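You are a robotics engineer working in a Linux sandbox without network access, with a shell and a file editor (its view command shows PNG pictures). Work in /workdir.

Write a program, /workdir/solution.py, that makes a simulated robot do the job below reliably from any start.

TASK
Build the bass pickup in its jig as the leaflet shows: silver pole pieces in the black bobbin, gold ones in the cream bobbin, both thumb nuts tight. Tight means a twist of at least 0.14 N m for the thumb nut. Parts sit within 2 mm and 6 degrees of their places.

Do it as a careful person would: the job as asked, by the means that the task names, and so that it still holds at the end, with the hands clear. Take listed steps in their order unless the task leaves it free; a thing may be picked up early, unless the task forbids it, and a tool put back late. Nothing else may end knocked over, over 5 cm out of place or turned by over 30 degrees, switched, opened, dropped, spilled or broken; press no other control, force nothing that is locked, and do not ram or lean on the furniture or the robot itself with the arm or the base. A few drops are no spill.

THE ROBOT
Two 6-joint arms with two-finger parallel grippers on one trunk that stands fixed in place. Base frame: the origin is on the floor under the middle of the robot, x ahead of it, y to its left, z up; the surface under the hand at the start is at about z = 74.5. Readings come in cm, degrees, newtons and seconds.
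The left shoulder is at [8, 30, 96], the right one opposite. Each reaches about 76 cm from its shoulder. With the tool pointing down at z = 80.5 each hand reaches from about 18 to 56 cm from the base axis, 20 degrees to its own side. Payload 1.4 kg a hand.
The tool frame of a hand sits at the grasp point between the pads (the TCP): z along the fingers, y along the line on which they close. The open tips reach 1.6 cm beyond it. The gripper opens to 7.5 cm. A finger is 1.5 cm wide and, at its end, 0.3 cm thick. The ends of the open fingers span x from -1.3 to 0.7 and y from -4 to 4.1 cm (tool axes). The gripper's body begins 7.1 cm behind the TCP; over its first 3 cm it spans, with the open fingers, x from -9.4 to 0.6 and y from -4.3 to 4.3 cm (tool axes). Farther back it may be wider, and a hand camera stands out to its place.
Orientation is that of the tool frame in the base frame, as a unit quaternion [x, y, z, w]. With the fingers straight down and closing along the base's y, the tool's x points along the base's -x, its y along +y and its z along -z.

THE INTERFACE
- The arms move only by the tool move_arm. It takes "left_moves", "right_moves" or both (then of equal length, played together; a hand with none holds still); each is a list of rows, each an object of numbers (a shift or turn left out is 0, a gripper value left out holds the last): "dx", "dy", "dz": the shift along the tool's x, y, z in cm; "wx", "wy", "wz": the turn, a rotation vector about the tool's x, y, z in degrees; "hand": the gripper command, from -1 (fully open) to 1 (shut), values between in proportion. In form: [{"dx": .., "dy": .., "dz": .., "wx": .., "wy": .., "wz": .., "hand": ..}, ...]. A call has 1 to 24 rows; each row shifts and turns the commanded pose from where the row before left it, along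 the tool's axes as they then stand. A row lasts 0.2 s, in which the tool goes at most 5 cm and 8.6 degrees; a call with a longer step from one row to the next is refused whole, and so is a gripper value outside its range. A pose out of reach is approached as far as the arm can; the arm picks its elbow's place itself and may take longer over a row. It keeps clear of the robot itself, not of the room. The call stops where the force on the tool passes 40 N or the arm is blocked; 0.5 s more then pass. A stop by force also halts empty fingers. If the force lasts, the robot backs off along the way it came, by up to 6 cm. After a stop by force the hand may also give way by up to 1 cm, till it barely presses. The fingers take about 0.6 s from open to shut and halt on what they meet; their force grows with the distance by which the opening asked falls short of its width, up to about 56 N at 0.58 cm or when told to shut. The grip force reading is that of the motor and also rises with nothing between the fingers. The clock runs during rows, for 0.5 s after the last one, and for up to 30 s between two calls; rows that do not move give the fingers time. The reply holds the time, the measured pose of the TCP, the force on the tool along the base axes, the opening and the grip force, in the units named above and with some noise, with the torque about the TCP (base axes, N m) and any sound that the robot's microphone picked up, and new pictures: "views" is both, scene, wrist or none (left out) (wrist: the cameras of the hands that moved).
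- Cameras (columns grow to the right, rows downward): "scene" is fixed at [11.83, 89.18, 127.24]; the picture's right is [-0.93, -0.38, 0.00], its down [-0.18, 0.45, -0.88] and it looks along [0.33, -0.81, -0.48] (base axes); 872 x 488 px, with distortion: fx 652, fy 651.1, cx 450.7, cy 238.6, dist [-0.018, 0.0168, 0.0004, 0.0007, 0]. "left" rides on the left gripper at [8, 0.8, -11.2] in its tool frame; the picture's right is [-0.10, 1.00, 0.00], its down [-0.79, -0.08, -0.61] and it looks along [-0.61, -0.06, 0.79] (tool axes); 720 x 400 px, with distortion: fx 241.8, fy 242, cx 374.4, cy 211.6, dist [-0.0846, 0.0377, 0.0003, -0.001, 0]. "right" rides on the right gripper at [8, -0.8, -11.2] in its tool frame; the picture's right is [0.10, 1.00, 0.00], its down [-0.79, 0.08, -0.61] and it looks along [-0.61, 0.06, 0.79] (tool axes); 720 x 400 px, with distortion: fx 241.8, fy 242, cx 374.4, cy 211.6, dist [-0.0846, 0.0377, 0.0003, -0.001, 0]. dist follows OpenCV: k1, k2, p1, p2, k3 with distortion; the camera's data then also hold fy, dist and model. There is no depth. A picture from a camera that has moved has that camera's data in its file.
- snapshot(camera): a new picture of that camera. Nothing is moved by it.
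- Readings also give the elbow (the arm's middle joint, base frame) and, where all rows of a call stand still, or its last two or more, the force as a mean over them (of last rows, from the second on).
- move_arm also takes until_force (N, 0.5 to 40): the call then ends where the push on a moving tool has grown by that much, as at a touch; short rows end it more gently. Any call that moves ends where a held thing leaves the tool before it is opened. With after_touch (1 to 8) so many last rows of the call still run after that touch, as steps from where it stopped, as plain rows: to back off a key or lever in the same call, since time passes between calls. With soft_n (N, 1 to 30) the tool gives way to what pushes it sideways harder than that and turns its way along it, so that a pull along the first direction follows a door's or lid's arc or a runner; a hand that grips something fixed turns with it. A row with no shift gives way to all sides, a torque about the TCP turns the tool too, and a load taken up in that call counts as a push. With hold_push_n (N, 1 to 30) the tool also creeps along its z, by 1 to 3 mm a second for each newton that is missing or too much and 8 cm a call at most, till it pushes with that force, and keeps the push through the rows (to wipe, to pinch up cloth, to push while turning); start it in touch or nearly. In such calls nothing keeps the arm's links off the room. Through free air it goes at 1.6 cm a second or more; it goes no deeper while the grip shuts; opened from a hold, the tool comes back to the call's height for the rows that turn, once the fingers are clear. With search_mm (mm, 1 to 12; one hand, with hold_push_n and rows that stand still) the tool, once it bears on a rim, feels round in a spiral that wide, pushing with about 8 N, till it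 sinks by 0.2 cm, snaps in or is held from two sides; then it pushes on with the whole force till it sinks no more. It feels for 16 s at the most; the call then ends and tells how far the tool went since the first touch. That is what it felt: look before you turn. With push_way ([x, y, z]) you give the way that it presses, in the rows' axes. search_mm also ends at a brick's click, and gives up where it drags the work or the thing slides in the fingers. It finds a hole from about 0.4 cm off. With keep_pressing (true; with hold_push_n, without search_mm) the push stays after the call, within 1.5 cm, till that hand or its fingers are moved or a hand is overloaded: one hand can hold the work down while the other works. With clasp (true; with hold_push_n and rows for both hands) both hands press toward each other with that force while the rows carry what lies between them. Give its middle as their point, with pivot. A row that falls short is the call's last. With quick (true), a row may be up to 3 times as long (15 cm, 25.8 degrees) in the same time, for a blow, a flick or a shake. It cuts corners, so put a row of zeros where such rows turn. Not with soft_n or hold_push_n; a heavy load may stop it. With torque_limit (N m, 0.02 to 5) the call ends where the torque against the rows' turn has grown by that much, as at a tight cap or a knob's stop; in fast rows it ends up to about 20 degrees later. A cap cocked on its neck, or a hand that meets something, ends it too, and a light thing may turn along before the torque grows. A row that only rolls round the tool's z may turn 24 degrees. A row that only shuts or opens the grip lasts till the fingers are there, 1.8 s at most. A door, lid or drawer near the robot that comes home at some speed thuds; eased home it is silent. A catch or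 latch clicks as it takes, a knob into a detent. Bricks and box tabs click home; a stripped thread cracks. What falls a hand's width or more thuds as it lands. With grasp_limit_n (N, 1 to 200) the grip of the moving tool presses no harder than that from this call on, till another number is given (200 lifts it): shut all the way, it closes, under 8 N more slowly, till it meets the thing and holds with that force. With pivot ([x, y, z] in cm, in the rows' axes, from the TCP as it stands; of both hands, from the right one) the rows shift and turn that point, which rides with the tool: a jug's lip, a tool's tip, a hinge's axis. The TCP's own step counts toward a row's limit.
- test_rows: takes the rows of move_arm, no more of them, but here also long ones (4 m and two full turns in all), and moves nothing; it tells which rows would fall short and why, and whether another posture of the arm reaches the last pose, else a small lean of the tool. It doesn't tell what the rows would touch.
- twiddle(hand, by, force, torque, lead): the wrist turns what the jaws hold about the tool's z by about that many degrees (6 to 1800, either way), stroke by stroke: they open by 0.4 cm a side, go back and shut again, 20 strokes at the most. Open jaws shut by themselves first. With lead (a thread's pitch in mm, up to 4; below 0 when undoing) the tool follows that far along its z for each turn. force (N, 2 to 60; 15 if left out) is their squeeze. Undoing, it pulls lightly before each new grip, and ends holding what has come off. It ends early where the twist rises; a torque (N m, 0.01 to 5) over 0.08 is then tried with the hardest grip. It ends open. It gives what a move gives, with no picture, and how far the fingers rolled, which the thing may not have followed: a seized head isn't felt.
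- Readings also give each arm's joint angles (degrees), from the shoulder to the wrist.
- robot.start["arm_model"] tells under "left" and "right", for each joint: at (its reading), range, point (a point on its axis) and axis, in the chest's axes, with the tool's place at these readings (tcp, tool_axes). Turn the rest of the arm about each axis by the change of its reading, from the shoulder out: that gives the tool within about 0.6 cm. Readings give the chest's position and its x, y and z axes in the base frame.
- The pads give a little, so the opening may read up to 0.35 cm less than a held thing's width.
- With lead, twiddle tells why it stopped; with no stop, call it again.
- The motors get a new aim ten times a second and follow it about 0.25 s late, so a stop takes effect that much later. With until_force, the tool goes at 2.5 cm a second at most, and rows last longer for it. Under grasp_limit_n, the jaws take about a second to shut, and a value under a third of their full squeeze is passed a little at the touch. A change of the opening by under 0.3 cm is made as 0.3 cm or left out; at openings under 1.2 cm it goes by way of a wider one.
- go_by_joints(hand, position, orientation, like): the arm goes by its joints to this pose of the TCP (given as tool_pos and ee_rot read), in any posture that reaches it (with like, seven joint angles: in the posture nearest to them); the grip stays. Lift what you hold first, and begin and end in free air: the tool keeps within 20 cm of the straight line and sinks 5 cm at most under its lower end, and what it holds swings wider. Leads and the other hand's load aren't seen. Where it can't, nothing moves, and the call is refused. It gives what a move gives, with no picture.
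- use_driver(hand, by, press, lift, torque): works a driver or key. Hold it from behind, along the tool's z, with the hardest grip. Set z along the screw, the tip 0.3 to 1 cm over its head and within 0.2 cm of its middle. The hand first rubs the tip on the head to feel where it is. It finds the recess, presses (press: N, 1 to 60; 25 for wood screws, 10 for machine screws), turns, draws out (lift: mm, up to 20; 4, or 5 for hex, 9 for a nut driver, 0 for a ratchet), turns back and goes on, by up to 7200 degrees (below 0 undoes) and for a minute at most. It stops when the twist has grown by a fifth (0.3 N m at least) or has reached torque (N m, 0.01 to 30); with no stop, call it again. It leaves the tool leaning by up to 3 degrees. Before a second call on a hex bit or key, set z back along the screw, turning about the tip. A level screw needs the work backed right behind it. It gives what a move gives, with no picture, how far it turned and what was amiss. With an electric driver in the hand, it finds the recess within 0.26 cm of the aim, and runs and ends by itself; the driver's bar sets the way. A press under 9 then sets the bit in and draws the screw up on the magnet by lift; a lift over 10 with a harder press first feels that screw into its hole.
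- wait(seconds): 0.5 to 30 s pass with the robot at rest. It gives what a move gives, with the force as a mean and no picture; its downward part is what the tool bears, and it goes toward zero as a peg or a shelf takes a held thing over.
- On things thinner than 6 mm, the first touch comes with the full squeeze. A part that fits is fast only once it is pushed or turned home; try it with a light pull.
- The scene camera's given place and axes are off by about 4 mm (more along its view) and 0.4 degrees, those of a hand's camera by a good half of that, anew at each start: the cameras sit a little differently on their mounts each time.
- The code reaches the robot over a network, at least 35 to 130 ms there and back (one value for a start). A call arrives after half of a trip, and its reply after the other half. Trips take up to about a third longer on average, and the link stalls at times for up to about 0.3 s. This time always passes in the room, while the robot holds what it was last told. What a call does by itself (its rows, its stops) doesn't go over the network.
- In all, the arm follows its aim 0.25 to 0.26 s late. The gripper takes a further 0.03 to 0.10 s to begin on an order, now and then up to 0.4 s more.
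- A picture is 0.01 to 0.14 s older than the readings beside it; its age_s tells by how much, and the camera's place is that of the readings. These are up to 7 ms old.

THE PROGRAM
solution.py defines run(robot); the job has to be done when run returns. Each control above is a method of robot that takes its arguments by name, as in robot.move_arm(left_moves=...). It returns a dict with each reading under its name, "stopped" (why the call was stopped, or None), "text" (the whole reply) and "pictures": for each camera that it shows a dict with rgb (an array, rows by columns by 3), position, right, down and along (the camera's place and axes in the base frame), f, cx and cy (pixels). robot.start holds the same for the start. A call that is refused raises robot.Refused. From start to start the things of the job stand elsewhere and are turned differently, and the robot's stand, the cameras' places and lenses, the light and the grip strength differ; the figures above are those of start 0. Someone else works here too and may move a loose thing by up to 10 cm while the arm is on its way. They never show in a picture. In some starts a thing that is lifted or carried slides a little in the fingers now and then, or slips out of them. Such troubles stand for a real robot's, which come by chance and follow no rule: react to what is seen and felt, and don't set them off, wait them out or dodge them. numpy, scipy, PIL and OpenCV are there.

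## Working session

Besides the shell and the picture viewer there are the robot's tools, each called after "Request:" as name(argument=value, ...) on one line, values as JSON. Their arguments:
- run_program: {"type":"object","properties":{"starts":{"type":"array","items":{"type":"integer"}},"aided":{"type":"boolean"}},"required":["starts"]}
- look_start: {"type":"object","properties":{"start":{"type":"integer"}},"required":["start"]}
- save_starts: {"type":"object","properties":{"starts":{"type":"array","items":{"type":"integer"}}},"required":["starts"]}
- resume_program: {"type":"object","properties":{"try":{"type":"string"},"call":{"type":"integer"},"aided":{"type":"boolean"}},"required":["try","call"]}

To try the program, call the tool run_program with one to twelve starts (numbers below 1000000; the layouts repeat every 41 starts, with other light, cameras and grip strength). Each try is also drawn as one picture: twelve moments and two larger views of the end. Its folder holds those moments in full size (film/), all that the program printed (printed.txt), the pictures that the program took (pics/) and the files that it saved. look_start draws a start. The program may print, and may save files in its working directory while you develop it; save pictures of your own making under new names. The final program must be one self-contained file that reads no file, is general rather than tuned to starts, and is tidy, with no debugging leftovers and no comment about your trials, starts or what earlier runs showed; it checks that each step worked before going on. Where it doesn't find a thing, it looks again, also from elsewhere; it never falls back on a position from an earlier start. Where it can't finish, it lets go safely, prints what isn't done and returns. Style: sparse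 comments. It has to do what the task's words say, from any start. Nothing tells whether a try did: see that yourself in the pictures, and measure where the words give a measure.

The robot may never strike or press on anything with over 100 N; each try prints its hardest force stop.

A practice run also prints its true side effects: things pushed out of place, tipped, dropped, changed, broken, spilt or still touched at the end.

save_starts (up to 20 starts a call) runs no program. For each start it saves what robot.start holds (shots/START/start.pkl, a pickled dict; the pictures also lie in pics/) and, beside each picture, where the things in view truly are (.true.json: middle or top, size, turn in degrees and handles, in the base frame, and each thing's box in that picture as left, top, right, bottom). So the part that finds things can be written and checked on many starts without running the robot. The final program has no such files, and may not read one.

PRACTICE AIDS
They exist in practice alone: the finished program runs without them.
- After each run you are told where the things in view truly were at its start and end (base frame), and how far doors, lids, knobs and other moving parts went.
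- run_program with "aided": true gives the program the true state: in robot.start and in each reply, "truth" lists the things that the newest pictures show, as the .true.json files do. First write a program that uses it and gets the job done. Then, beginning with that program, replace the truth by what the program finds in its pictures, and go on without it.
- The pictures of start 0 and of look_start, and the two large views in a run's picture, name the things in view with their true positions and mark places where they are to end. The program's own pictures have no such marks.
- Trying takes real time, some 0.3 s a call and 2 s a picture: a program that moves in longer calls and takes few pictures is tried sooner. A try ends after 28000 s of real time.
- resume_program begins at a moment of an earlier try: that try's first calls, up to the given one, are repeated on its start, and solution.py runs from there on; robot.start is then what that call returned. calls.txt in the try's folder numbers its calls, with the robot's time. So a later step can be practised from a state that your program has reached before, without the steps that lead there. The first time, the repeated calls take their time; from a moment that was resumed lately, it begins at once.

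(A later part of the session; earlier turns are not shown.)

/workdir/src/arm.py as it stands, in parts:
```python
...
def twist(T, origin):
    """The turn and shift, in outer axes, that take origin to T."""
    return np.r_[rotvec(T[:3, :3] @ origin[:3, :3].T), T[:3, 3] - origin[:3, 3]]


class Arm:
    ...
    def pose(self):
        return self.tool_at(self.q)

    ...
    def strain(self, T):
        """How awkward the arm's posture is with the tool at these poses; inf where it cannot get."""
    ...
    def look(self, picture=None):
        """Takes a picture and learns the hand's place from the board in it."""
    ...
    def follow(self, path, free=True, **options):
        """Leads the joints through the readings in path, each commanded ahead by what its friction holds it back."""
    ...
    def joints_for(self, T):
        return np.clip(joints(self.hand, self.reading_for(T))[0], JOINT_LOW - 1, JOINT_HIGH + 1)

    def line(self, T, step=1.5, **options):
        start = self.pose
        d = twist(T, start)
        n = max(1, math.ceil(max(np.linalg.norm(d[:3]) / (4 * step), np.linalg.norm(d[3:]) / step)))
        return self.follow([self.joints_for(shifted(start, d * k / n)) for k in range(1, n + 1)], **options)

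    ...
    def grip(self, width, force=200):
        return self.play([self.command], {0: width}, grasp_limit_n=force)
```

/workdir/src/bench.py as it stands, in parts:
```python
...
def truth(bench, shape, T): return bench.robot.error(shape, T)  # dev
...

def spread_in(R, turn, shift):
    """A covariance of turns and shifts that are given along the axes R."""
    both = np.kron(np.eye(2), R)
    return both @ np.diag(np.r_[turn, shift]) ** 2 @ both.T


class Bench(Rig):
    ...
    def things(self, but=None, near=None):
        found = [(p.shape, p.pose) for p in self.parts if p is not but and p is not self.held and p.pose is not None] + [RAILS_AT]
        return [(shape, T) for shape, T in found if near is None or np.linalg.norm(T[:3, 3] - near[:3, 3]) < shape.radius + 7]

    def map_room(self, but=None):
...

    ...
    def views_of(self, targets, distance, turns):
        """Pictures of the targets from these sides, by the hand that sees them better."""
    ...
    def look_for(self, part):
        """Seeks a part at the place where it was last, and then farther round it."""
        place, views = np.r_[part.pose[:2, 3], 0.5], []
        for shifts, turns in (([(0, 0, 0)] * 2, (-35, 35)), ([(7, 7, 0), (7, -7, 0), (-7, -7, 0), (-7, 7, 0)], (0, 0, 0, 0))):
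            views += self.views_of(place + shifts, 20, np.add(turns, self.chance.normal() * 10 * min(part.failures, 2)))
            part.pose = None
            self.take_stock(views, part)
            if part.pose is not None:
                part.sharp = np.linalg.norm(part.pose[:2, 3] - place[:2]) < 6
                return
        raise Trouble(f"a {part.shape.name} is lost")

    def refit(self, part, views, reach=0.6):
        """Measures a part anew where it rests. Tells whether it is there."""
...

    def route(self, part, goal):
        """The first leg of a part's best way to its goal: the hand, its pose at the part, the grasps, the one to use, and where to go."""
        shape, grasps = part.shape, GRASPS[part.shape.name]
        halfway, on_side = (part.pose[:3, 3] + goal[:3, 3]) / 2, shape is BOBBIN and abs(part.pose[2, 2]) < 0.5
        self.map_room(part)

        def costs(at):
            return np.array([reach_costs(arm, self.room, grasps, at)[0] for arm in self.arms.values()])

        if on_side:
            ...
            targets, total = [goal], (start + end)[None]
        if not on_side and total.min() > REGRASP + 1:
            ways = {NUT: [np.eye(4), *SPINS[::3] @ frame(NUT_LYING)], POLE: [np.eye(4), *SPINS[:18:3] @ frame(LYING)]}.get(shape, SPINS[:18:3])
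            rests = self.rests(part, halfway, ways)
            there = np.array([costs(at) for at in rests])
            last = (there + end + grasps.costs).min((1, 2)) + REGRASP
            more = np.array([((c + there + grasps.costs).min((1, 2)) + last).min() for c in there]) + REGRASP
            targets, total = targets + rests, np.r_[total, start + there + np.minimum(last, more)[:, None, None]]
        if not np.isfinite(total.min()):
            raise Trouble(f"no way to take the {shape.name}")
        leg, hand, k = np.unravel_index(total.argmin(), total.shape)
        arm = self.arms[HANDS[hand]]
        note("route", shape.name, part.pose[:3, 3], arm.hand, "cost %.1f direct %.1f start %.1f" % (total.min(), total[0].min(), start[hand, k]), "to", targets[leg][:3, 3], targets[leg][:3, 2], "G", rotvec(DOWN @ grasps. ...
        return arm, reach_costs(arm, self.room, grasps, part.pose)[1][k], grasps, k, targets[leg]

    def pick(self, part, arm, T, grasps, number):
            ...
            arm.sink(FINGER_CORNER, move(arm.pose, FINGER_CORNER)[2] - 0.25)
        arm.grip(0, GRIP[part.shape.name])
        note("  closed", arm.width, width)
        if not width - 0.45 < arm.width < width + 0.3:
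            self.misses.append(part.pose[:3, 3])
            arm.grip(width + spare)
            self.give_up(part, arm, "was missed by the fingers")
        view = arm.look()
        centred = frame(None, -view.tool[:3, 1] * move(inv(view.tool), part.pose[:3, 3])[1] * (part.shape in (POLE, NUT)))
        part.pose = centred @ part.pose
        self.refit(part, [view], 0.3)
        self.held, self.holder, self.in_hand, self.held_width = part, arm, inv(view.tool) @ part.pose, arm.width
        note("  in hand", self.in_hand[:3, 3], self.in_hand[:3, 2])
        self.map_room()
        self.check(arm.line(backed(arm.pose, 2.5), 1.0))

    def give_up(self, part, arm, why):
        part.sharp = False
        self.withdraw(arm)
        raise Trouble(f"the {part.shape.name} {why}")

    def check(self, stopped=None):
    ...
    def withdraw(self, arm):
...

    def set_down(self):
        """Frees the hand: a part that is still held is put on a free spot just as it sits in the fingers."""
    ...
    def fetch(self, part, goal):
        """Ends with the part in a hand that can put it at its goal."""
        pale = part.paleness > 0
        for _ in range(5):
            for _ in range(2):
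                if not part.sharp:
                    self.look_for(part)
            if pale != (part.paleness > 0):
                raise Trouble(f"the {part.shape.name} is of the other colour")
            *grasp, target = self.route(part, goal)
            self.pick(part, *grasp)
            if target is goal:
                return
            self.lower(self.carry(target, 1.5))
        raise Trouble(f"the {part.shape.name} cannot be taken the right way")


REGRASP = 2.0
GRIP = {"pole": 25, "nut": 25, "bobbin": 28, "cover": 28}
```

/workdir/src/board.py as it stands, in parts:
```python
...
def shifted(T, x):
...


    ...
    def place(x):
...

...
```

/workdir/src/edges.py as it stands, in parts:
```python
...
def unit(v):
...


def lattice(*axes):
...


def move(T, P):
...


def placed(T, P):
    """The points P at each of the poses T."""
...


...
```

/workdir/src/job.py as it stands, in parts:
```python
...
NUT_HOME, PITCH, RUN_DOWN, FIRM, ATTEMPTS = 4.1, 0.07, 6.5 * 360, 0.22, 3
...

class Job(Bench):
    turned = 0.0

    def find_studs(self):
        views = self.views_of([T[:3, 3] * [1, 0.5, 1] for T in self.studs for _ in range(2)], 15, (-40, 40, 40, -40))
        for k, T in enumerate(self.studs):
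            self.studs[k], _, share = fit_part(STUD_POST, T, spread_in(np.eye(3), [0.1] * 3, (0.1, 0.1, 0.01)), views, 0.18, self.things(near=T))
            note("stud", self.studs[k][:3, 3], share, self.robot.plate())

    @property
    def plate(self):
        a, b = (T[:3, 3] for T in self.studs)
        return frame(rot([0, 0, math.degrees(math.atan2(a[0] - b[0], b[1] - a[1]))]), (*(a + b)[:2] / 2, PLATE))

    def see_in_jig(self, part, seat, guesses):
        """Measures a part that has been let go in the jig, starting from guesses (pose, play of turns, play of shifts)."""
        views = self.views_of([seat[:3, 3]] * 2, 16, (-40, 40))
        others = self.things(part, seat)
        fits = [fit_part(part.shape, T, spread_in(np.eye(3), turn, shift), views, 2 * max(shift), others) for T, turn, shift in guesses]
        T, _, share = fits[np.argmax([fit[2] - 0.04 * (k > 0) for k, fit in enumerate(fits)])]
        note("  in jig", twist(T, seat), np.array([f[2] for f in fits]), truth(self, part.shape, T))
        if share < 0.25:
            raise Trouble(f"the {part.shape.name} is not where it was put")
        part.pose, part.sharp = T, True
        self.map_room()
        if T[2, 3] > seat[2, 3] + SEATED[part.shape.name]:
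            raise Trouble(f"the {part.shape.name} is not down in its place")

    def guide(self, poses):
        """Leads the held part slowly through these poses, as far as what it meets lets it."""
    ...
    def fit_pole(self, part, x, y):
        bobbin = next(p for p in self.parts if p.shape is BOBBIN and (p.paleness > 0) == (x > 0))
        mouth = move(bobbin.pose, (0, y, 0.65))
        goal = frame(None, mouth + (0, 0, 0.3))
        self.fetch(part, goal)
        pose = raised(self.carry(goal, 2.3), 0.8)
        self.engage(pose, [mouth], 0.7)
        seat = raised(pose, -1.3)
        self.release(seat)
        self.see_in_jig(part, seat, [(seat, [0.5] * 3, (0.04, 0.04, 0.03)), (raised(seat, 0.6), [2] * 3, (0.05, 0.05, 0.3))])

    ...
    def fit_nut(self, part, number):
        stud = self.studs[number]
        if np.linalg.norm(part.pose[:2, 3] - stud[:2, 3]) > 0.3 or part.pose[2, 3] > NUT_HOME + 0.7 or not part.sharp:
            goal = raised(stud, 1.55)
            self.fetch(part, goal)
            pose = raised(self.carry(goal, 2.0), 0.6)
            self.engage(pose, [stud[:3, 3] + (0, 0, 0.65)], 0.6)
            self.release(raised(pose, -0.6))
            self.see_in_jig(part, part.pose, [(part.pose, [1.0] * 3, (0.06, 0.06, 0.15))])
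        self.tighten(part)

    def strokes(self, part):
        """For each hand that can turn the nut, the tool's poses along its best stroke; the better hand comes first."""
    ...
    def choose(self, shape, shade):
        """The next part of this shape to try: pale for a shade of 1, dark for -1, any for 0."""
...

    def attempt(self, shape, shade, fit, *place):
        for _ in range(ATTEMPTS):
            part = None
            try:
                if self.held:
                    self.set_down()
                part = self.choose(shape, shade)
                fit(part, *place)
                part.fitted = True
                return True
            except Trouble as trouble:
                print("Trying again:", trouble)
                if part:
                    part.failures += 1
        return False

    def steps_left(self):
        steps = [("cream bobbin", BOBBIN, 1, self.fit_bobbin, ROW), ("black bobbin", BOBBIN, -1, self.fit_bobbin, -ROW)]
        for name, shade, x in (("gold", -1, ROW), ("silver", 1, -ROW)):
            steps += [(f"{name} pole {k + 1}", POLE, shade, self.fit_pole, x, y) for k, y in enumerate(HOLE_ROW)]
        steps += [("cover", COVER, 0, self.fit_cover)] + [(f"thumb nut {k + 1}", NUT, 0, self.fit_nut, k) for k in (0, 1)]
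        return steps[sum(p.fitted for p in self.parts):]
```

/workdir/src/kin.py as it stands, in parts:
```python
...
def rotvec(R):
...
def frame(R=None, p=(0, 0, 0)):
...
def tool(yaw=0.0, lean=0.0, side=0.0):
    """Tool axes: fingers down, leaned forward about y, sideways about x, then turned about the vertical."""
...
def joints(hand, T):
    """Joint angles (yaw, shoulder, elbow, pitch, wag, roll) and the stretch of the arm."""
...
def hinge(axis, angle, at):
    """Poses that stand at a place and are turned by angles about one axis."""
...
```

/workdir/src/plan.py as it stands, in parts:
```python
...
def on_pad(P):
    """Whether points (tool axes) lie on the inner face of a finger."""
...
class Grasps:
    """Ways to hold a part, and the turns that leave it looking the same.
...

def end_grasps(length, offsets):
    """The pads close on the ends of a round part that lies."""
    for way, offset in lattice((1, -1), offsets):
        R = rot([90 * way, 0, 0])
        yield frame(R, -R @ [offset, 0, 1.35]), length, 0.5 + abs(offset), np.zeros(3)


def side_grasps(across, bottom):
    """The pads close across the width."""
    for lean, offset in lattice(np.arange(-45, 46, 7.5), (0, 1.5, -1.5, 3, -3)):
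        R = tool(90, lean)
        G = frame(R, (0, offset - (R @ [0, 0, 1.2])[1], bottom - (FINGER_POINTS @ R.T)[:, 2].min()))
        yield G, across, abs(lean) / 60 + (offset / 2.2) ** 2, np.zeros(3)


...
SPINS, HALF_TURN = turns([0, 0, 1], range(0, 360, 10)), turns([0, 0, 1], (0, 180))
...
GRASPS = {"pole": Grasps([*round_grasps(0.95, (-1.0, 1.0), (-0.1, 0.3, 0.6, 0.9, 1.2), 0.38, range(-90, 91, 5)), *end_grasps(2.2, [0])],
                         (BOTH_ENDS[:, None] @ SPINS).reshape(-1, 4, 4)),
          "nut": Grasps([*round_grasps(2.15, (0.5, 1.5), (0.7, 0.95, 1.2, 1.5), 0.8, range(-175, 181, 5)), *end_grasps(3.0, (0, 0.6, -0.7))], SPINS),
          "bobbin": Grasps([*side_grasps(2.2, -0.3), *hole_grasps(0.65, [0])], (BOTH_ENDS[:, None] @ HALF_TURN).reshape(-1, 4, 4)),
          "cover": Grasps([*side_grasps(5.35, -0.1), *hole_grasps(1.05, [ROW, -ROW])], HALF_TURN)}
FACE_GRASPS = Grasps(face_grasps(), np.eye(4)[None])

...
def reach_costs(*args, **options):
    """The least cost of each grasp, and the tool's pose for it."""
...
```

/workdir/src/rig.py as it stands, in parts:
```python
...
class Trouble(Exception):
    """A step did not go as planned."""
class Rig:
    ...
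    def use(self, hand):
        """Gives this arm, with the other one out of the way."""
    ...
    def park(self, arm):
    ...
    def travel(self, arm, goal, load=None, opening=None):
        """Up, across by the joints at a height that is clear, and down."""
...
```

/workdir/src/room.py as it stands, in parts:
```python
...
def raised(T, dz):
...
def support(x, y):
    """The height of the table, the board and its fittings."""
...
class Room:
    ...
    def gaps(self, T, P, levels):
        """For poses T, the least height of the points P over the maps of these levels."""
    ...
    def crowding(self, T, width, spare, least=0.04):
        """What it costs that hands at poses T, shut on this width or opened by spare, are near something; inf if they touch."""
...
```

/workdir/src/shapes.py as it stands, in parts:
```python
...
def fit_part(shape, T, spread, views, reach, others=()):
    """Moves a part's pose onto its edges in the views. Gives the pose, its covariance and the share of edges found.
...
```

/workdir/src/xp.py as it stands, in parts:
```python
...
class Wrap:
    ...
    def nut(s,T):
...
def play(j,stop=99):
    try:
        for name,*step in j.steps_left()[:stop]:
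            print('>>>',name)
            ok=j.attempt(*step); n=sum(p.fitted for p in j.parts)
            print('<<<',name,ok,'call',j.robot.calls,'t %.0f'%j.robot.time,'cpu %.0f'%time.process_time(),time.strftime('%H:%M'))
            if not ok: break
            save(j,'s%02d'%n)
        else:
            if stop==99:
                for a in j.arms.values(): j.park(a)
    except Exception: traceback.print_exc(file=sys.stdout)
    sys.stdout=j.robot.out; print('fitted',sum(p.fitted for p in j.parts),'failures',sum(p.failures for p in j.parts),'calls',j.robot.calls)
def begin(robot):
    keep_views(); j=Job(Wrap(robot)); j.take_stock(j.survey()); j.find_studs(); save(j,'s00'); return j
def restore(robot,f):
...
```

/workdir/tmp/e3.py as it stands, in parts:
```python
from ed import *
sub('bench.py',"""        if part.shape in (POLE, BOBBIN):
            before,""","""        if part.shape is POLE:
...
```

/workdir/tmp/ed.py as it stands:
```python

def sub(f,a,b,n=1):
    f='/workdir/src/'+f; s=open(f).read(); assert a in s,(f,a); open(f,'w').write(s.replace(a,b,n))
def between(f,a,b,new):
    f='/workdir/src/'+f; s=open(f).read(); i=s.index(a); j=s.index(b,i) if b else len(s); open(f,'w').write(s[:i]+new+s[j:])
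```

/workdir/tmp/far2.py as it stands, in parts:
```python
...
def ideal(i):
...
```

```bash
cd /workdir; cat > tmp/e4.py <<'EOF'
from ed import *
sub('plan.py','''def end_grasps(length''','''def rough_grasps(width, span, heights):
    """Pinches by the pads' margins, for tight places, and at a slant that the part gives way to, for far ones."""
    axis = np.outer(np.linspace(*span, 20), [0, 0, 1])
    for lean, back, height, slant in np.r_[lattice(range(-90, 91, 10), (-0.8, -0.55, -0.3, 0.3, 0.55, 0.8), heights, [0]),
                                           lattice(range(40, 66, 5), (0, -0.3), heights, (-40, -28, 28, 40))]:
        R = tool(0, lean)
        G = frame(R, np.array([back, 0, 0]) - R @ [0, 0, 1.05])
        touch = min(on_pad(move(inv(G), axis + (x, 0, -height))).mean() for x in (-0.15, 0.15)) * (span[1] - span[0])
        if touch > 0.25:
            yield frame(rot([slant, 0, 0]), (0, 0, height)) @ G, width, 2.5 * max(1.0 - touch, 0) + abs(slant) / 20, np.zeros(3)


def end_grasps(length''')
sub('plan.py','''FACE_GRASPS = ''','''ROUGH_GRASPS = {"pole": Grasps([*rough_grasps(0.95, (-1.0, 1.0), (0.1, 0.6, 1.0)), *end_grasps(2.2, (-0.7, -0.4, 0.4, 0.65))], GRASPS["pole"].alike),
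                "nut": Grasps([*rough_grasps(2.15, (0.5, 1.5), (0.8, 1.3)), *end_grasps(3.0, (-1.0, 0.8))], SPINS)}
FACE_GRASPS = ''')
sub('plan.py','np.arange(-45, 46, 7.5)','np.arange(-52.5, 53, 7.5)')
open('/workdir/src/plan.py','a').write('''

def slides(room, shape, T):
    """Where a flat part gets to as one of its holes is drawn along a line. Gives the lines' ends, the poses there and how tight the ways are."""
    T = max(T @ GRASPS[shape.name].alike, key=lambda T: T[2, 2])
    holes = np.array([rim[:, 0].mean(0) for rim, _ in shape.holes if abs(rim[:, 0, 1].mean()) < 4 and rim[0, 0, 2] > 0])
    level, foot = move(T, shape.points)[:, 2].min(), shape.points[shape.points[:, 2] < shape.points[:, 2].min() + 0.01]
    number, heading = lattice(range(len(holes)), np.radians(np.arange(0, 360, 7.5))).T
    holes, step = holes[number.astype(int)], 0.5 * np.c_[np.cos(heading), np.sin(heading)]
    start, yaw = move(T, holes), np.full(len(holes), math.degrees(math.atan2(-T[0, 1], T[1, 1])))
    going, free, tight, found = np.full(len(holes), True), np.full(len(holes), False), np.zeros(len(holes)), []
    for k in range(1, 45):
        lever = placed(hinge(2, yaw, 0), holes[:, None])[:, 0]
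        yaw = yaw + np.degrees((lever[:, 0] * step[:, 1] - lever[:, 1] * step[:, 0]) / (shape.radius ** 2 / 4 + (lever[:, :2] ** 2).sum(1)))
        end = np.c_[start[:, :2] + k * step, holes[:, 2] + level - foot[0, 2]]
        poses = hinge(2, yaw, end - placed(hinge(2, yaw, 0), holes[:, None])[:, 0])
        clear = room.gaps(poses, foot - 0.25 * unit(foot * [4, 1, 0]), [0])[0] > -0.3
        going &= clear | ~free & (k < 12)
        free, tight = clear, np.maximum(tight, room.gaps(poses, foot, [2])[0] < -1.1)
        on = going & clear & (support(poses[:, 0, 3], poses[:, 1, 3]) > level - 0.3) & (k > 2)
        found.append((start[on], end[on], poses[on], tight[on]))
    return [np.concatenate(column) for column in zip(*found)]
''')
sub('bench.py','''    def route(self, part, goal):''','''    def hardness(self, grasps, at):
        """What the easiest grasp of a part at this pose costs, with the arm, the tool's pose and the grasp's number."""
        options = []
        for arm in self.arms.values():
            cost, T = reach_costs(arm, self.room, grasps, at)
            k = np.argmin(cost + grasps.costs)
            options.append((min(cost[k] + grasps.costs[k], HOPELESS), arm, T[k], k))
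        return min(options, key=lambda option: option[0])

    def pulls(self, arm, line):
        """The cost and the tool's poses for leading the shut fingertips along a line, as upright as the reach allows."""
        yaw, lean, roll = lattice((-20, 0, 20), np.arange(20, 73, 4), np.arange(-90, 91, 15)).T
        way = line - move(inv(self.board), (6.0, 30.0 * SIDE[arm.hand], 0))
        T = hinge(2, yaw[:, None] + np.degrees(np.arctan2(way[:, 1], way[:, 0])), 0) @ (hinge(1, -lean, 0) @ frame(DOWN) @ hinge(2, roll, 0))[:, None]
        corners = placed(T, lattice((0.65, -0.6), (-0.3, 0.3), [1.6]))
        low = np.exp(-corners[..., 2:] / 0.1)
        T[..., :3, 3] = line - (corners * low).sum(-2) / low.sum(-2)
        cost = (arm.strain(T) + arm.strain(raised(T, 2.0))).max(1) / 2 + self.room.crowding(raised(T, -0.3), 0.0, 0.0).max(1) + lean / 20 + np.abs(roll) / 90
        return cost.min(), T[cost.argmin()]

    def plan_drag(self, part):
        """The best way to draw a flat part to where it is easier to take: its gain, the arm, the tool's poses and the part's new pose."""
        grasps, shoulders = GRASPS[part.shape.name], move(inv(self.board), [(6.0, 30.0, 0), (6.0, -30.0, 0)])

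        def remoteness(T):
            return 0.7 * np.linalg.norm(T[..., None, :2, 3] - shoulders[:, :2], axis=-1).min(-1).clip(60, None)

        starts, ends, poses, tight = slides(self.room, part.shape, part.pose)
        costs, tried, best = remoteness(poses) + 0.1 * np.linalg.norm(ends - starts, axis=1) + 2 * tight, [], (np.inf, None, None, None)
        for k in np.argsort(costs):
            if len(tried) < 40 and all(np.abs(np.r_[starts[k] - starts[n], ends[k] - ends[n]]).max() > 1.5 for n in tried):
                tried.append(k)
                cost = costs[k] + self.hardness(grasps, poses[k])[0]
                for arm in self.arms.values() if cost < best[0] else ():
                    effort, path = self.pulls(arm, np.linspace(starts[k], ends[k], 2 + int(np.linalg.norm(ends[k] - starts[k]) / 2)))
                    best = min(best, (cost + 0.4 * effort, arm, path, poses[k]), key=lambda plan: plan[0])
        return remoteness(part.pose) + self.hardness(grasps, part.pose)[0] - best[0], *best[1:]

    def drag(self, part, arm, path, end):
        self.use(arm.hand)
        self.map_room()
        self.travel(arm, raised(path[0], 2.0), opening=0.0)
        for height in (0.8, 0.4):
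            arm.look()
            arm.line(raised(path[0], height), 0.7)
        arm.look()
        note("  drag from", twist(arm.pose, path[0]), arm.q, truth(self, part.shape, part.pose))
        path = [raised(path[0], 0.2)] + [raised(T, -0.75) for T in path]
        arm.follow([arm.joints_for(shifted(a, twist(b, a) * k / 6)) for a, b in zip(path, path[1:]) for k in range(1, 7)], free=False)
        note("  drag to", twist(arm.pose, path[-1]), arm.q, truth(self, part.shape, end))
        part.pose, part.sharp, self.exit = end, False, np.eye(4)
        self.withdraw(arm)

    def ease(self, part, stuck):
        """Moves a part that is hard to take to a better place, if that is worth it. Tells whether it did."""
        self.map_room(part)
        if part.shape.name in ROUGH_GRASPS:
            cost, arm, T, k = self.hardness(ROUGH_GRASPS[part.shape.name], part.pose)
            note("rough", part.shape.name, part.pose[:3, 3], arm.hand, "%.1f" % cost, arm.joints_for(T))
            if cost >= HOPELESS or not stuck:
                return False
            self.pick(part, arm, T, ROUGH_GRASPS[part.shape.name], k)
            self.set_down()
            return True
        if abs(part.pose[2, 2]) < 0.5 or part.pose[2, 3] > PLATE:
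            return False
        gain, arm, path, end = self.plan_drag(part)
        note("drag", part.shape.name, part.pose[:3, 3], "gain %.1f" % gain, arm and (arm.hand, end[:3, 3], rotvec(end[:3, :3])[2].round(), arm.joints_for(path[0])))
        if arm is None or gain < 0 and not stuck:
            return False
        self.drag(part, arm, path, end)
        return True

    def route(self, part, goal):''')
sub('bench.py','''        """The first leg of a part's best way to its goal: the hand, its pose at the part, the grasps, the one to use, and where to go."""''',
 '''        """The first leg of a part's best way to its goal: the grasp's cost, the arm, its pose, the grasps, the one to use, and where to go."""''')
sub('bench.py','''        if not np.isfinite(total.min()):
            raise Trouble(f"no way to take the {shape.name}")
''','')
sub('bench.py','''        return arm, reach_costs(arm, self.room, grasps, part.pose)[1][k], grasps, k, targets[leg]''',
'''        cost = start[hand, k] if np.isfinite(total.min()) else np.inf
        return cost, arm, reach_costs(arm, self.room, grasps, part.pose)[1][k], grasps, k, targets[leg]''')
sub('bench.py','''        for _ in range(5):
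            for _ in range(2):''','''        for _ in range(8):
            for _ in range(2):''')
sub('bench.py','''            *grasp, target = self.route(part, goal)
''','''            cost, *grasp, target = self.route(part, goal)
            if cost > 4.5 and self.ease(part, np.isinf(cost) or part.failures > 1):
                continue
            if np.isinf(cost):
                self.give_up(part, None, "is out of the hands' reach")
''')
sub('bench.py','''        part.sharp = False
        self.withdraw(arm)
''','''        part.sharp = False
        if arm:
            self.withdraw(arm)
''')
sub('bench.py','REGRASP = 2.0','REGRASP, HOPELESS = 2.0, 14.0')
sub('bench.py','''        centred = frame(None, -view.tool[:3, 1] * move(inv(view.tool), part.pose[:3, 3])[1] * (part.shape in (POLE, NUT)))
        part.pose = centred @ part.pose
''','''        if part.shape in (POLE, NUT):
            part.pose = view.tool @ between_pads(inv(view.tool) @ part.pose)
''')
sub('bench.py','''def spread_in(''','''def between_pads(T):
    """Where closing fingers bring a round part that was at T (tool axes)."""
    slant, pad = T[1, 2] * (abs(T[1, 2]) < 0.85), frame(None, (0, 0, 1.05))
    T = pad @ frame(rot(np.degrees(np.arcsin(slant)) * unit(np.cross([0, 1, 0], T[:3, 2])))) @ inv(pad) @ T
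    return frame(T[:3, :3], T[:3, 3] * [1, 0, 1])


def spread_in(''')
EOF
cd tmp; python e4.py; cat > far3.py <<'EOF'
from far2 import *
import time
for i in map(int,sys.argv[1:]):
    j=ideal(i)
    for p in j.parts:
        if p.pose is None or p.shape is BOBBIN and abs(p.pose[2,2])<.5: continue
        j.map_room(p); g=GRASPS[p.shape.name]
        for n in range(4):
            c=j.hardness(g,p.pose)[0]
            if c<4.5: break
            t=time.time(); print(i,p.shape.name,p.pose[:3,3].round(1),'hard %.1f'%c,end=' ')
            if p.shape.name in ROUGH_GRASPS:
                c,arm,T,k=j.hardness(ROUGH_GRASPS[p.shape.name],p.pose); print('rough %.1f'%c,arm.hand,joints(arm.hand,j.board@T)[0].round(),'%.1fs'%(time.time()-t)); break
            gain,arm,path,end=j.plan_drag(p)
            if arm is None: print('none'); break
            q,s=joints(arm.hand,j.board@path[0]); print('gain %.1f'%gain,arm.hand,'->',end[:3,3].round(1),'yaw',rotvec(p.pose[:3,:3])[2].round(),rotvec(end[:3,:3])[2].round(),'lean %.0f roll %.0f stretch %.1f'%(np.degrees(np.arccos(-path[0][2,2])),q[5],s),'hard %.1f'%j.hardness(g,end)[0],'%.1fs'%(time.time()-t),flush=True)
            if gain<0 and c<14: break
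            p.pose=end
EOF
python far3.py 0 1 4 6 10 13 18 19 21 23 24 25 27 28 29 31 33 36 38 2>&1 | sed 's/  */ /g'
```

```text
0 nut [ -3.1 -10.1 1.1] hard 14.0 rough 14.0 left [ -41. 124. 30. -154. -0. -104.] 0.0s
1 pole [-5.5 34.9 0.2] hard 8.3 rough 5.1 right [ 20. 70. 62. -5. -12. -61.] 0.0s
4 cover [ 8.9 -15. 1. ] hard 6.1 gain 7.6 right -> [ 2.2 -15.9 1. ] yaw -98.0 -145.0 lean 52 roll 58 stretch 45.7 hard 0.3 6.2s
4 bobbin [15.4 9.6 -0.3] hard 14.0 gain -1.3 left -> [14.9 16.1 -0.3] yaw -1.0 6.0 lean 52 roll 103 stretch 47.7 hard 14.0 6.5s
4 bobbin [14.9 16.1 -0.3] hard 14.0 gain 3.4 left -> [14.8 35.1 -0.3] yaw 6.0 0.0 lean 52 roll 103 stretch 46.4 hard 7.1 4.7s
4 bobbin [14.8 35.1 -0.3] hard 7.1 gain 9.7 left -> [ 1.7 35.8 -0.3] yaw 0.0 79.0 lean 52 roll 103 stretch 46.8 hard 0.7 10.8s
6 bobbin [11.7 3.6 0.6] hard 14.0 gain 17.3 left -> [-0.5 21.1 0.6] yaw 18.0 37.0 lean 52 roll -73 stretch 47.5 hard 0.2 12.3s
10 pole [-5.3 -9.4 0.5] hard 14.0 rough 14.0 left [-62. 117. 30. 213. -0. -12.] 0.1s
10 pole [-5.7 33.7 0.2] hard 8.8 rough 6.1 left [-26. 74. 53. -0. -12. -61.] 0.0s
10 pole [-8.6 36.6 0.2] hard 5.1 rough 4.9 left [-24. 70. 63. -6. -7. -58.] 0.1s
13 bobbin [12.8 9.8 0.6] hard 5.2 gain 4.6 left -> [10. 11.1 0.6] yaw -165.0 166.0 lean 44 roll -46 stretch 45.7 hard 0.4 3.4s
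18 bobbin [ 9.7 10.9 0.6] hard 14.0 gain 16.1 left -> [ 1.3 23.9 0.6] yaw -68.0 -156.0 lean 48 roll 74 stretch 45.8 hard 0.3 10.3s
19 bobbin [14.3 15.6 0.3] hard 14.0 gain 11.7 left -> [14.7 34.1 -0.2] yaw -0.0 -0.0 lean 44 roll 89 stretch 46.4 hard 1.0 7.6s
21 pole [-1.6 9. 1.1] hard 5.6 rough 2.9 left [-18. 56. 68. 45. -28. -66.] 0.1s
23 bobbin [15.5 3.4 -0.3] hard 14.0 gain -1.5 left -> [14.9 11.3 -0.3] yaw 177.0 -174.0 lean 52 roll 103 stretch 49.3 hard 14.0 6.9s
23 bobbin [14.9 11.3 -0.3] hard 14.0 gain -1.3 left -> [14.7 16.3 -0.3] yaw -174.0 -178.0 lean 52 roll -103 stretch 46.6 hard 14.0 5.4s
23 bobbin [14.7 16.3 -0.3] hard 14.0 gain 2.9 left -> [14.7 35.8 -0.3] yaw -178.0 -180.0 lean 48 roll 104 stretch 47.3 hard 7.2 4.3s
23 bobbin [14.7 35.8 -0.3] hard 7.2 gain 9.9 left -> [ 1.2 36.8 -0.3] yaw -180.0 95.0 lean 52 roll 88 stretch 47.1 hard 0.6 10.2s
24 bobbin [12.4 9. 0.6] hard 7.4 gain 9.8 left -> [ 2.6 15.3 0.6] yaw -129.0 -173.0 lean 52 roll 87 stretch 47.0 hard 0.3 8.0s
25 bobbin [8.2 9.8 0.6] hard 14.0 gain 14.9 left -> [-0.3 15.5 0.6] yaw 137.0 69.0 lean 52 roll -88 stretch 47.4 hard 1.2 7.9s
27 bobbin [11.2 -0.9 0.6] hard 14.0 gain 15.1 left -> [ 6.5 14.4 0.6] yaw 84.0 9.0 lean 44 roll 57 stretch 46.9 hard 0.3 9.3s
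28 bobbin [15.4 16.8 -0.3] hard 4.7 gain 3.9 right -> [15.5 2.3 -0.3] yaw -178.0 -180.0 lean 36 roll 61 stretch 46.0 hard 0.1 5.2s
28 pole [-1.8 34.3 0.2] hard 6.2 rough 4.5 right [ 21. 71. 53. 9. -10. -49.] 0.0s
29 cover [ 11.9 -17.5 1. ] hard 14.0 gain 17.5 right -> [ 1.3 -30.6 1. ] yaw 18.0 -19.0 lean 56 roll 87 stretch 47.4 hard 0.5 3.4s
29 bobbin [14.3 17.7 0.4] hard 14.0 gain -3.7 left -> [14.5 20.6 -0.1] yaw -7.0 0.0 lean 60 roll -101 stretch 50.7 hard 14.0 6.0s
29 bobbin [14.5 20.6 -0.1] hard 14.0 gain -3.1 left -> [14.5 24.6 -0.1] yaw 0.0 0.0 lean 60 roll -101 stretch 49.9 hard 14.0 6.6s
29 bobbin [14.5 24.6 -0.1] hard 14.0 gain -2.9 left -> [14.5 26.1 -0.1] yaw 0.0 0.0 lean 60 roll -101 stretch 49.4 hard 14.0 5.5s
29 bobbin [14.5 26.1 -0.1] hard 14.0 gain -2.9 left -> [14.5 27.6 -0.1] yaw 0.0 0.0 lean 60 roll 101 stretch 49.2 hard 14.0 5.4s
31 pole [-2.4 9. 1.1] hard 14.0 rough 1.7 left [-10. 44. 95. 33. -39. -78.] 0.2s
33 cover [12.4 -4.9 1. ] hard 14.0 gain 17.9 right -> [ 5.6 -19.9 1. ] yaw -12.0 -1.0 lean 56 roll 72 stretch 45.8 hard 0.4 10.1s
33 bobbin [14.7 13.3 0.3] hard 14.0 gain 2.6 left -> [15.4 35.2 -0.2] yaw 165.0 180.0 lean 52 roll 57 stretch 50.0 hard 7.0 6.4s
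33 bobbin [15.4 35.2 -0.2] hard 7.0 gain 9.7 left -> [ 2.3 34.5 -0.2] yaw 180.0 101.0 lean 52 roll 103 stretch 46.7 hard 0.6 10.5s
36 pole [-6.6 33.9 0.2] hard 14.0 rough 8.6 right [ 22. 81. 40. 6. -9. -59.] 0.0s
36 pole [-11.6 33.1 0.2] hard 6.2 rough 5.3 left [-26. 71. 59. -3. -12. -61.] 0.1s
38 bobbin [12.7 2.9 0.6] hard 14.0 gain 15.3 left -> [ 3.7 12.7 0.6] yaw 173.0 -130.0 lean 52 roll -73 stretch 47.1 hard 0.8 9.1s
38 pole [-3. 9.2 1.1] hard 6.9 rough 1.6 left [-24. 60. 62. 47. -28. -67.] 0.2s
```

```bash
cd /workdir; cat > tmp/e5.py <<'EOF'
from ed import *
sub('bench.py','0.1 * np.linalg.norm(ends - starts, axis=1)','0.05 * np.linalg.norm(ends - starts, axis=1)')
sub('job.py','0.22, 3','0.22, 8')
between('job.py','class Job(Bench):','    @property','''class Job(Bench):
    """The steps of the leaflet."""

    turned, jig_known = 0.0, False

    def measure_jig(self):
        """The baseplate has some play in the jig, so its studs and bobbins are measured again after each firm push."""
        if self.jig_known:
            return
        views = self.views_of([T[:3, 3] * [1, 0.5, 1] for T in self.studs for _ in range(2)], 15, (-40, 40, 40, -40))
        for k, T in enumerate(self.studs):
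            found, _, share = fit_part(STUD_POST, T, spread_in(np.eye(3), [0.1] * 3, (0.1, 0.1, 0.01)), views, 0.18, self.things(near=T))
            self.studs[k] = found if share > 0.25 else T
            note("stud", found[:3, 3], share, self.robot.plate())
        for part in self.parts:
            if part.fitted and part.shape is BOBBIN and not any(p.fitted for p in self.parts if p.shape is COVER):
                T = self.plate @ frame(None, (math.copysign(ROW, part.pose[0, 3]), 0, 0.65))
                part.pose = fit_part(BOBBIN, T, spread_in(np.eye(3), (0.1, 0.1, 0.3), (0.04, 0.04, 0.01)), views, 0.1, self.things(part, T))[0]
                note("bobbin", part.pose[:3, 3], twist(part.pose, T), truth(self, BOBBIN, part.pose))
        self.jig_known = True

''')
sub('job.py','''        bobbin = next(p for p in self.parts if p.shape is BOBBIN and (p.paleness > 0) == (x > 0))''','''        bobbin = next(p for p in self.parts if p.shape is BOBBIN and p.pose[0, 3] * x > 0)''')
between('job.py','    def attempt(','    def steps_left','''    def attempt(self, shape, shade, fit, *place):
        for _ in range(ATTEMPTS):
            part = None
            try:
                if self.held:
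                    self.set_down()
                self.measure_jig()
                part = self.choose(shape, shade)
                fit(part, *place)
                part.fitted, self.jig_known = True, shape is POLE and sum(p.fitted for p in self.parts if p.shape is POLE) not in (3, 7)
                return True
            except (Trouble, self.robot.Refused) as trouble:
                print("Trying again:", trouble)
                self.jig_known = False
                if part:
                    part.failures += 1
        return False

''')
sub('job.py','''            goal = raised(stud, 1.55)
''','''            goal, self.turned = raised(stud, 1.55), 0.0
''')
sub('bench.py','''        place, views = np.r_[part.pose[:2, 3], 0.5], []
''','''        place, views = np.r_[part.pose[:2, 3], 0.5], []
        if support(*place[:2]) > 1 and self.refit(part, self.views_of([part.pose[:3, 3]] * 2, 16, (-30, 30))):
            part.sharp = True
            return
''')
sub('xp.py','j.find_studs(); ','')
sub('xp.py','''                for a in j.arms.values(): j.park(a)
''','''                print('DONE'); probe(j)
''')
open('/workdir/src/xp.py','a').write('''
def probe(j):
    for part in [p for p in j.parts if p.shape is NUT]:
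        arm,stroke=j.strokes(part)[0]; j.use(arm.hand); j.exit=np.eye(4); k=len(stroke)*2//3; T=stroke[k]
        j.travel(arm,raised(T,3.0),opening=3.1); arm.look(); arm.line(raised(T,1)); arm.look(); arm.line(T)
        c=frame(None,part.pose[:3,3]); at=lambda a:c@frame(rot([0,0,a]))@inv(c)@T
        arm.line(at(3)); free=arm.reply[arm.hand+'_wrist_torque'][2]; arm.grip(0,200); out=[]; y0=j.robot.nut(T)[1]
        for a in (4,5,6,7,8,9,10,12,15):
            arm.follow([arm.joints_for(at(a))],free=False); out.append('%.2f/%.0f'%(arm.reply[arm.hand+'_wrist_torque'][2],j.robot.nut(T)[1]-y0))
        print('probe',arm.hand,'free',free,*out); arm.grip(3.1); j.withdraw(arm)
''')
EOF
cd tmp; python e5.py; cd ..; cat > solution.py <<'EOF'
import sys; sys.path.insert(0,'/workdir/src')
from xp import *
def run(robot): play(begin(robot))
EOF
python -c "
import sys; sys.path.insert(0,'/workdir/src')
from xp import *
print(support(1.0,2.0), support(np.float64(1),np.float64(20)))"
```

```text
2.3 0.0
```

```bash
cd /workdir; cat solution.py; wc -l src/*.py; cat src/xp.py
```

```text
import sys; sys.path.insert(0,'/workdir/src')
from xp import *
def run(robot): play(begin(robot))
   256 src/arm.py
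   369 src/bench.py
    89 src/board.py
    48 src/cam.py
    22 src/clear.py
    28 src/dbg.py
   219 src/detect.py
    47 src/dev.py
   114 src/edges.py
   282 src/job.py
    80 src/kin.py
    17 src/mont.py
   134 src/plan.py
    12 src/rect.py
   100 src/rig.py
    80 src/room.py
   206 src/shapes.py
    82 src/xp.py
  2185 total
import sys,pickle,time,os,traceback
from dbg import *
from job import *
class Wrap:
    """practice wrapper: counts calls, keeps the newest truth"""
    def __init__(s,robot,calls=0,B=None):
        s.robot=robot; s.start=robot.start; s.calls=calls; s.truth=robot.start.get('truth') or []; s.Refused=robot.Refused; s.B=B; s.time=0; s.pics=0
        s.out=sys.stdout; sys.stdout=open('log.txt','w',buffering=1); s.note_truth()
        for name in ('move_arm','snapshot','go_by_joints','twiddle','wait','test_rows'):
            def wrap(f,name=name):
                def g(**kw):
                    r=f(**kw); s.calls+=1; s.last=r; s.time=r.get('time_s',s.time); s.pics+=name=='snapshot'
                    if r.get('truth'): s.truth=r['truth']; s.note_truth()
                    if r.get('stopped'): print('!! stopped',r['stopped'],s.calls)
                    if 'sound' in r.get('text',''): print('!! ',[l for l in r['text'].split('\n') if 'sound' in l],s.calls)
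                    return r
                return g
            setattr(s,name,wrap(getattr(robot,name)))
    def note_truth(s):
        if s.B is None and any(t['name']=='pickup kit board' for t in s.truth): s.B=true_board(s.truth)
    def error(s,shape,T):
        c=[(move(inv(s.B),t['centre'])-T[:3,3],t['tilt'],(t['yaw']-rotvec(s.B[:3,:3])[2])%180-90) for t in s.truth if SH.get(t['name']) is shape] if s.B is not None else []
        if not c: return '#%d'%s.calls
        d,tilt,yaw=min(c,key=lambda c:np.linalg.norm(c[0])); return 'TRUE%s t%d y%.0f #%d'%(d,tilt,yaw,s.calls)
    def nut(s,T):
        c=[(move(inv(s.B),t['centre']),t['yaw']) for t in s.truth if t['name']=='thumb nut'] if s.B is not None else []
        return min(c,key=lambda c:np.linalg.norm(c[0]-T[:3,3])) if c else None
    def plate(s):
        if s.B is None: return
        return [(move(inv(s.B),t['centre']),t['yaw']) for t in s.truth if t['name']=='pickup baseplate']
def save(job,name):
    x=job.robot; room=job.room; job.room=None
    for o in (job,*job.arms.values()): o.robot=None
    for a in job.arms.values(): a.reply={k:v for k,v in a.reply.items() if k!='pictures'}
    pickle.dump((job,x.calls,x.B,[p.shape.name for p in job.parts]),open(name+'.state','wb'))
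    for o in (job,*job.arms.values()): o.robot=x
    job.room=room
def play(j,stop=99):
    try:
        for name,*step in j.steps_left()[:stop]:
            print('>>>',name)
            ok=j.attempt(*step); n=sum(p.fitted for p in j.parts)
            print('<<<',name,ok,'call',j.robot.calls,'t %.0f'%j.robot.time,'cpu %.0f'%time.process_time(),time.strftime('%H:%M'))
            if not ok: break
            save(j,'s%02d'%n)
        else:
            if stop==99:
                print('DONE'); probe(j)
    except Exception: traceback.print_exc(file=sys.stdout)
    sys.stdout=j.robot.out; print('fitted',sum(p.fitted for p in j.parts),'failures',sum(p.failures for p in j.parts),'calls',j.robot.calls)
def begin(robot):
    keep_views(); j=Job(Wrap(robot)); j.take_stock(j.survey()); save(j,'s00'); return j
def restore(robot,f):
    job,calls,B,names=pickle.load(open(f,'rb')); x=Wrap(robot,calls,B) if robot else None
    for o in (job,*job.arms.values()): o.robot=x
    for p,n in zip(job.parts,names): p.shape={s.name:s for s in (POLE,NUT,BOBBIN,COVER)}[n]
    job.room=Room(job.board); job.map_room()
    return job
def keep_views():
    old=Arm.look
    def look(s,picture=None):
        v=old(s,picture); v.truth=s.robot.truth; v.hand=s.hand; v.q=s.q; dumpv([v],'v%04d.view'%s.robot.calls); return v
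    Arm.look=look
def dumpv(views,f):
    imgs=[v.img for v in views]
    for v in views: v.img=None
    pickle.dump(views,open(f,'wb'))
    for v,i in zip(views,imgs): v.img=i
def loadv(f):
    V=pickle.load(open(f,'rb'))
    for v in (V if isinstance(V,list) else [V]): v.img=cv2.GaussianBlur(v.rgb.astype(np.float32),(0,0),.6)
    return V

def probe(j):
    for part in [p for p in j.parts if p.shape is NUT]:
        arm,stroke=j.strokes(part)[0]; j.use(arm.hand); j.exit=np.eye(4); k=len(stroke)*2//3; T=stroke[k]
        j.travel(arm,raised(T,3.0),opening=3.1); arm.look(); arm.line(raised(T,1)); arm.look(); arm.line(T)
        c=frame(None,part.pose[:3,3]); at=lambda a:c@frame(rot([0,0,a]))@inv(c)@T
        arm.line(at(3)); free=arm.reply[arm.hand+'_wrist_torque'][2]; arm.grip(0,200); out=[]; y0=j.robot.nut(T)[1]
        for a in (4,5,6,7,8,9,10,12,15):
            arm.follow([arm.joints_for(at(a))],free=False); out.append('%.2f/%.0f'%(arm.reply[arm.hand+'_wrist_torque'][2],j.robot.nut(T)[1]-y0))
        print('probe',arm.hand,'free',free,*out); arm.grip(3.1); j.withdraw(arm)
```

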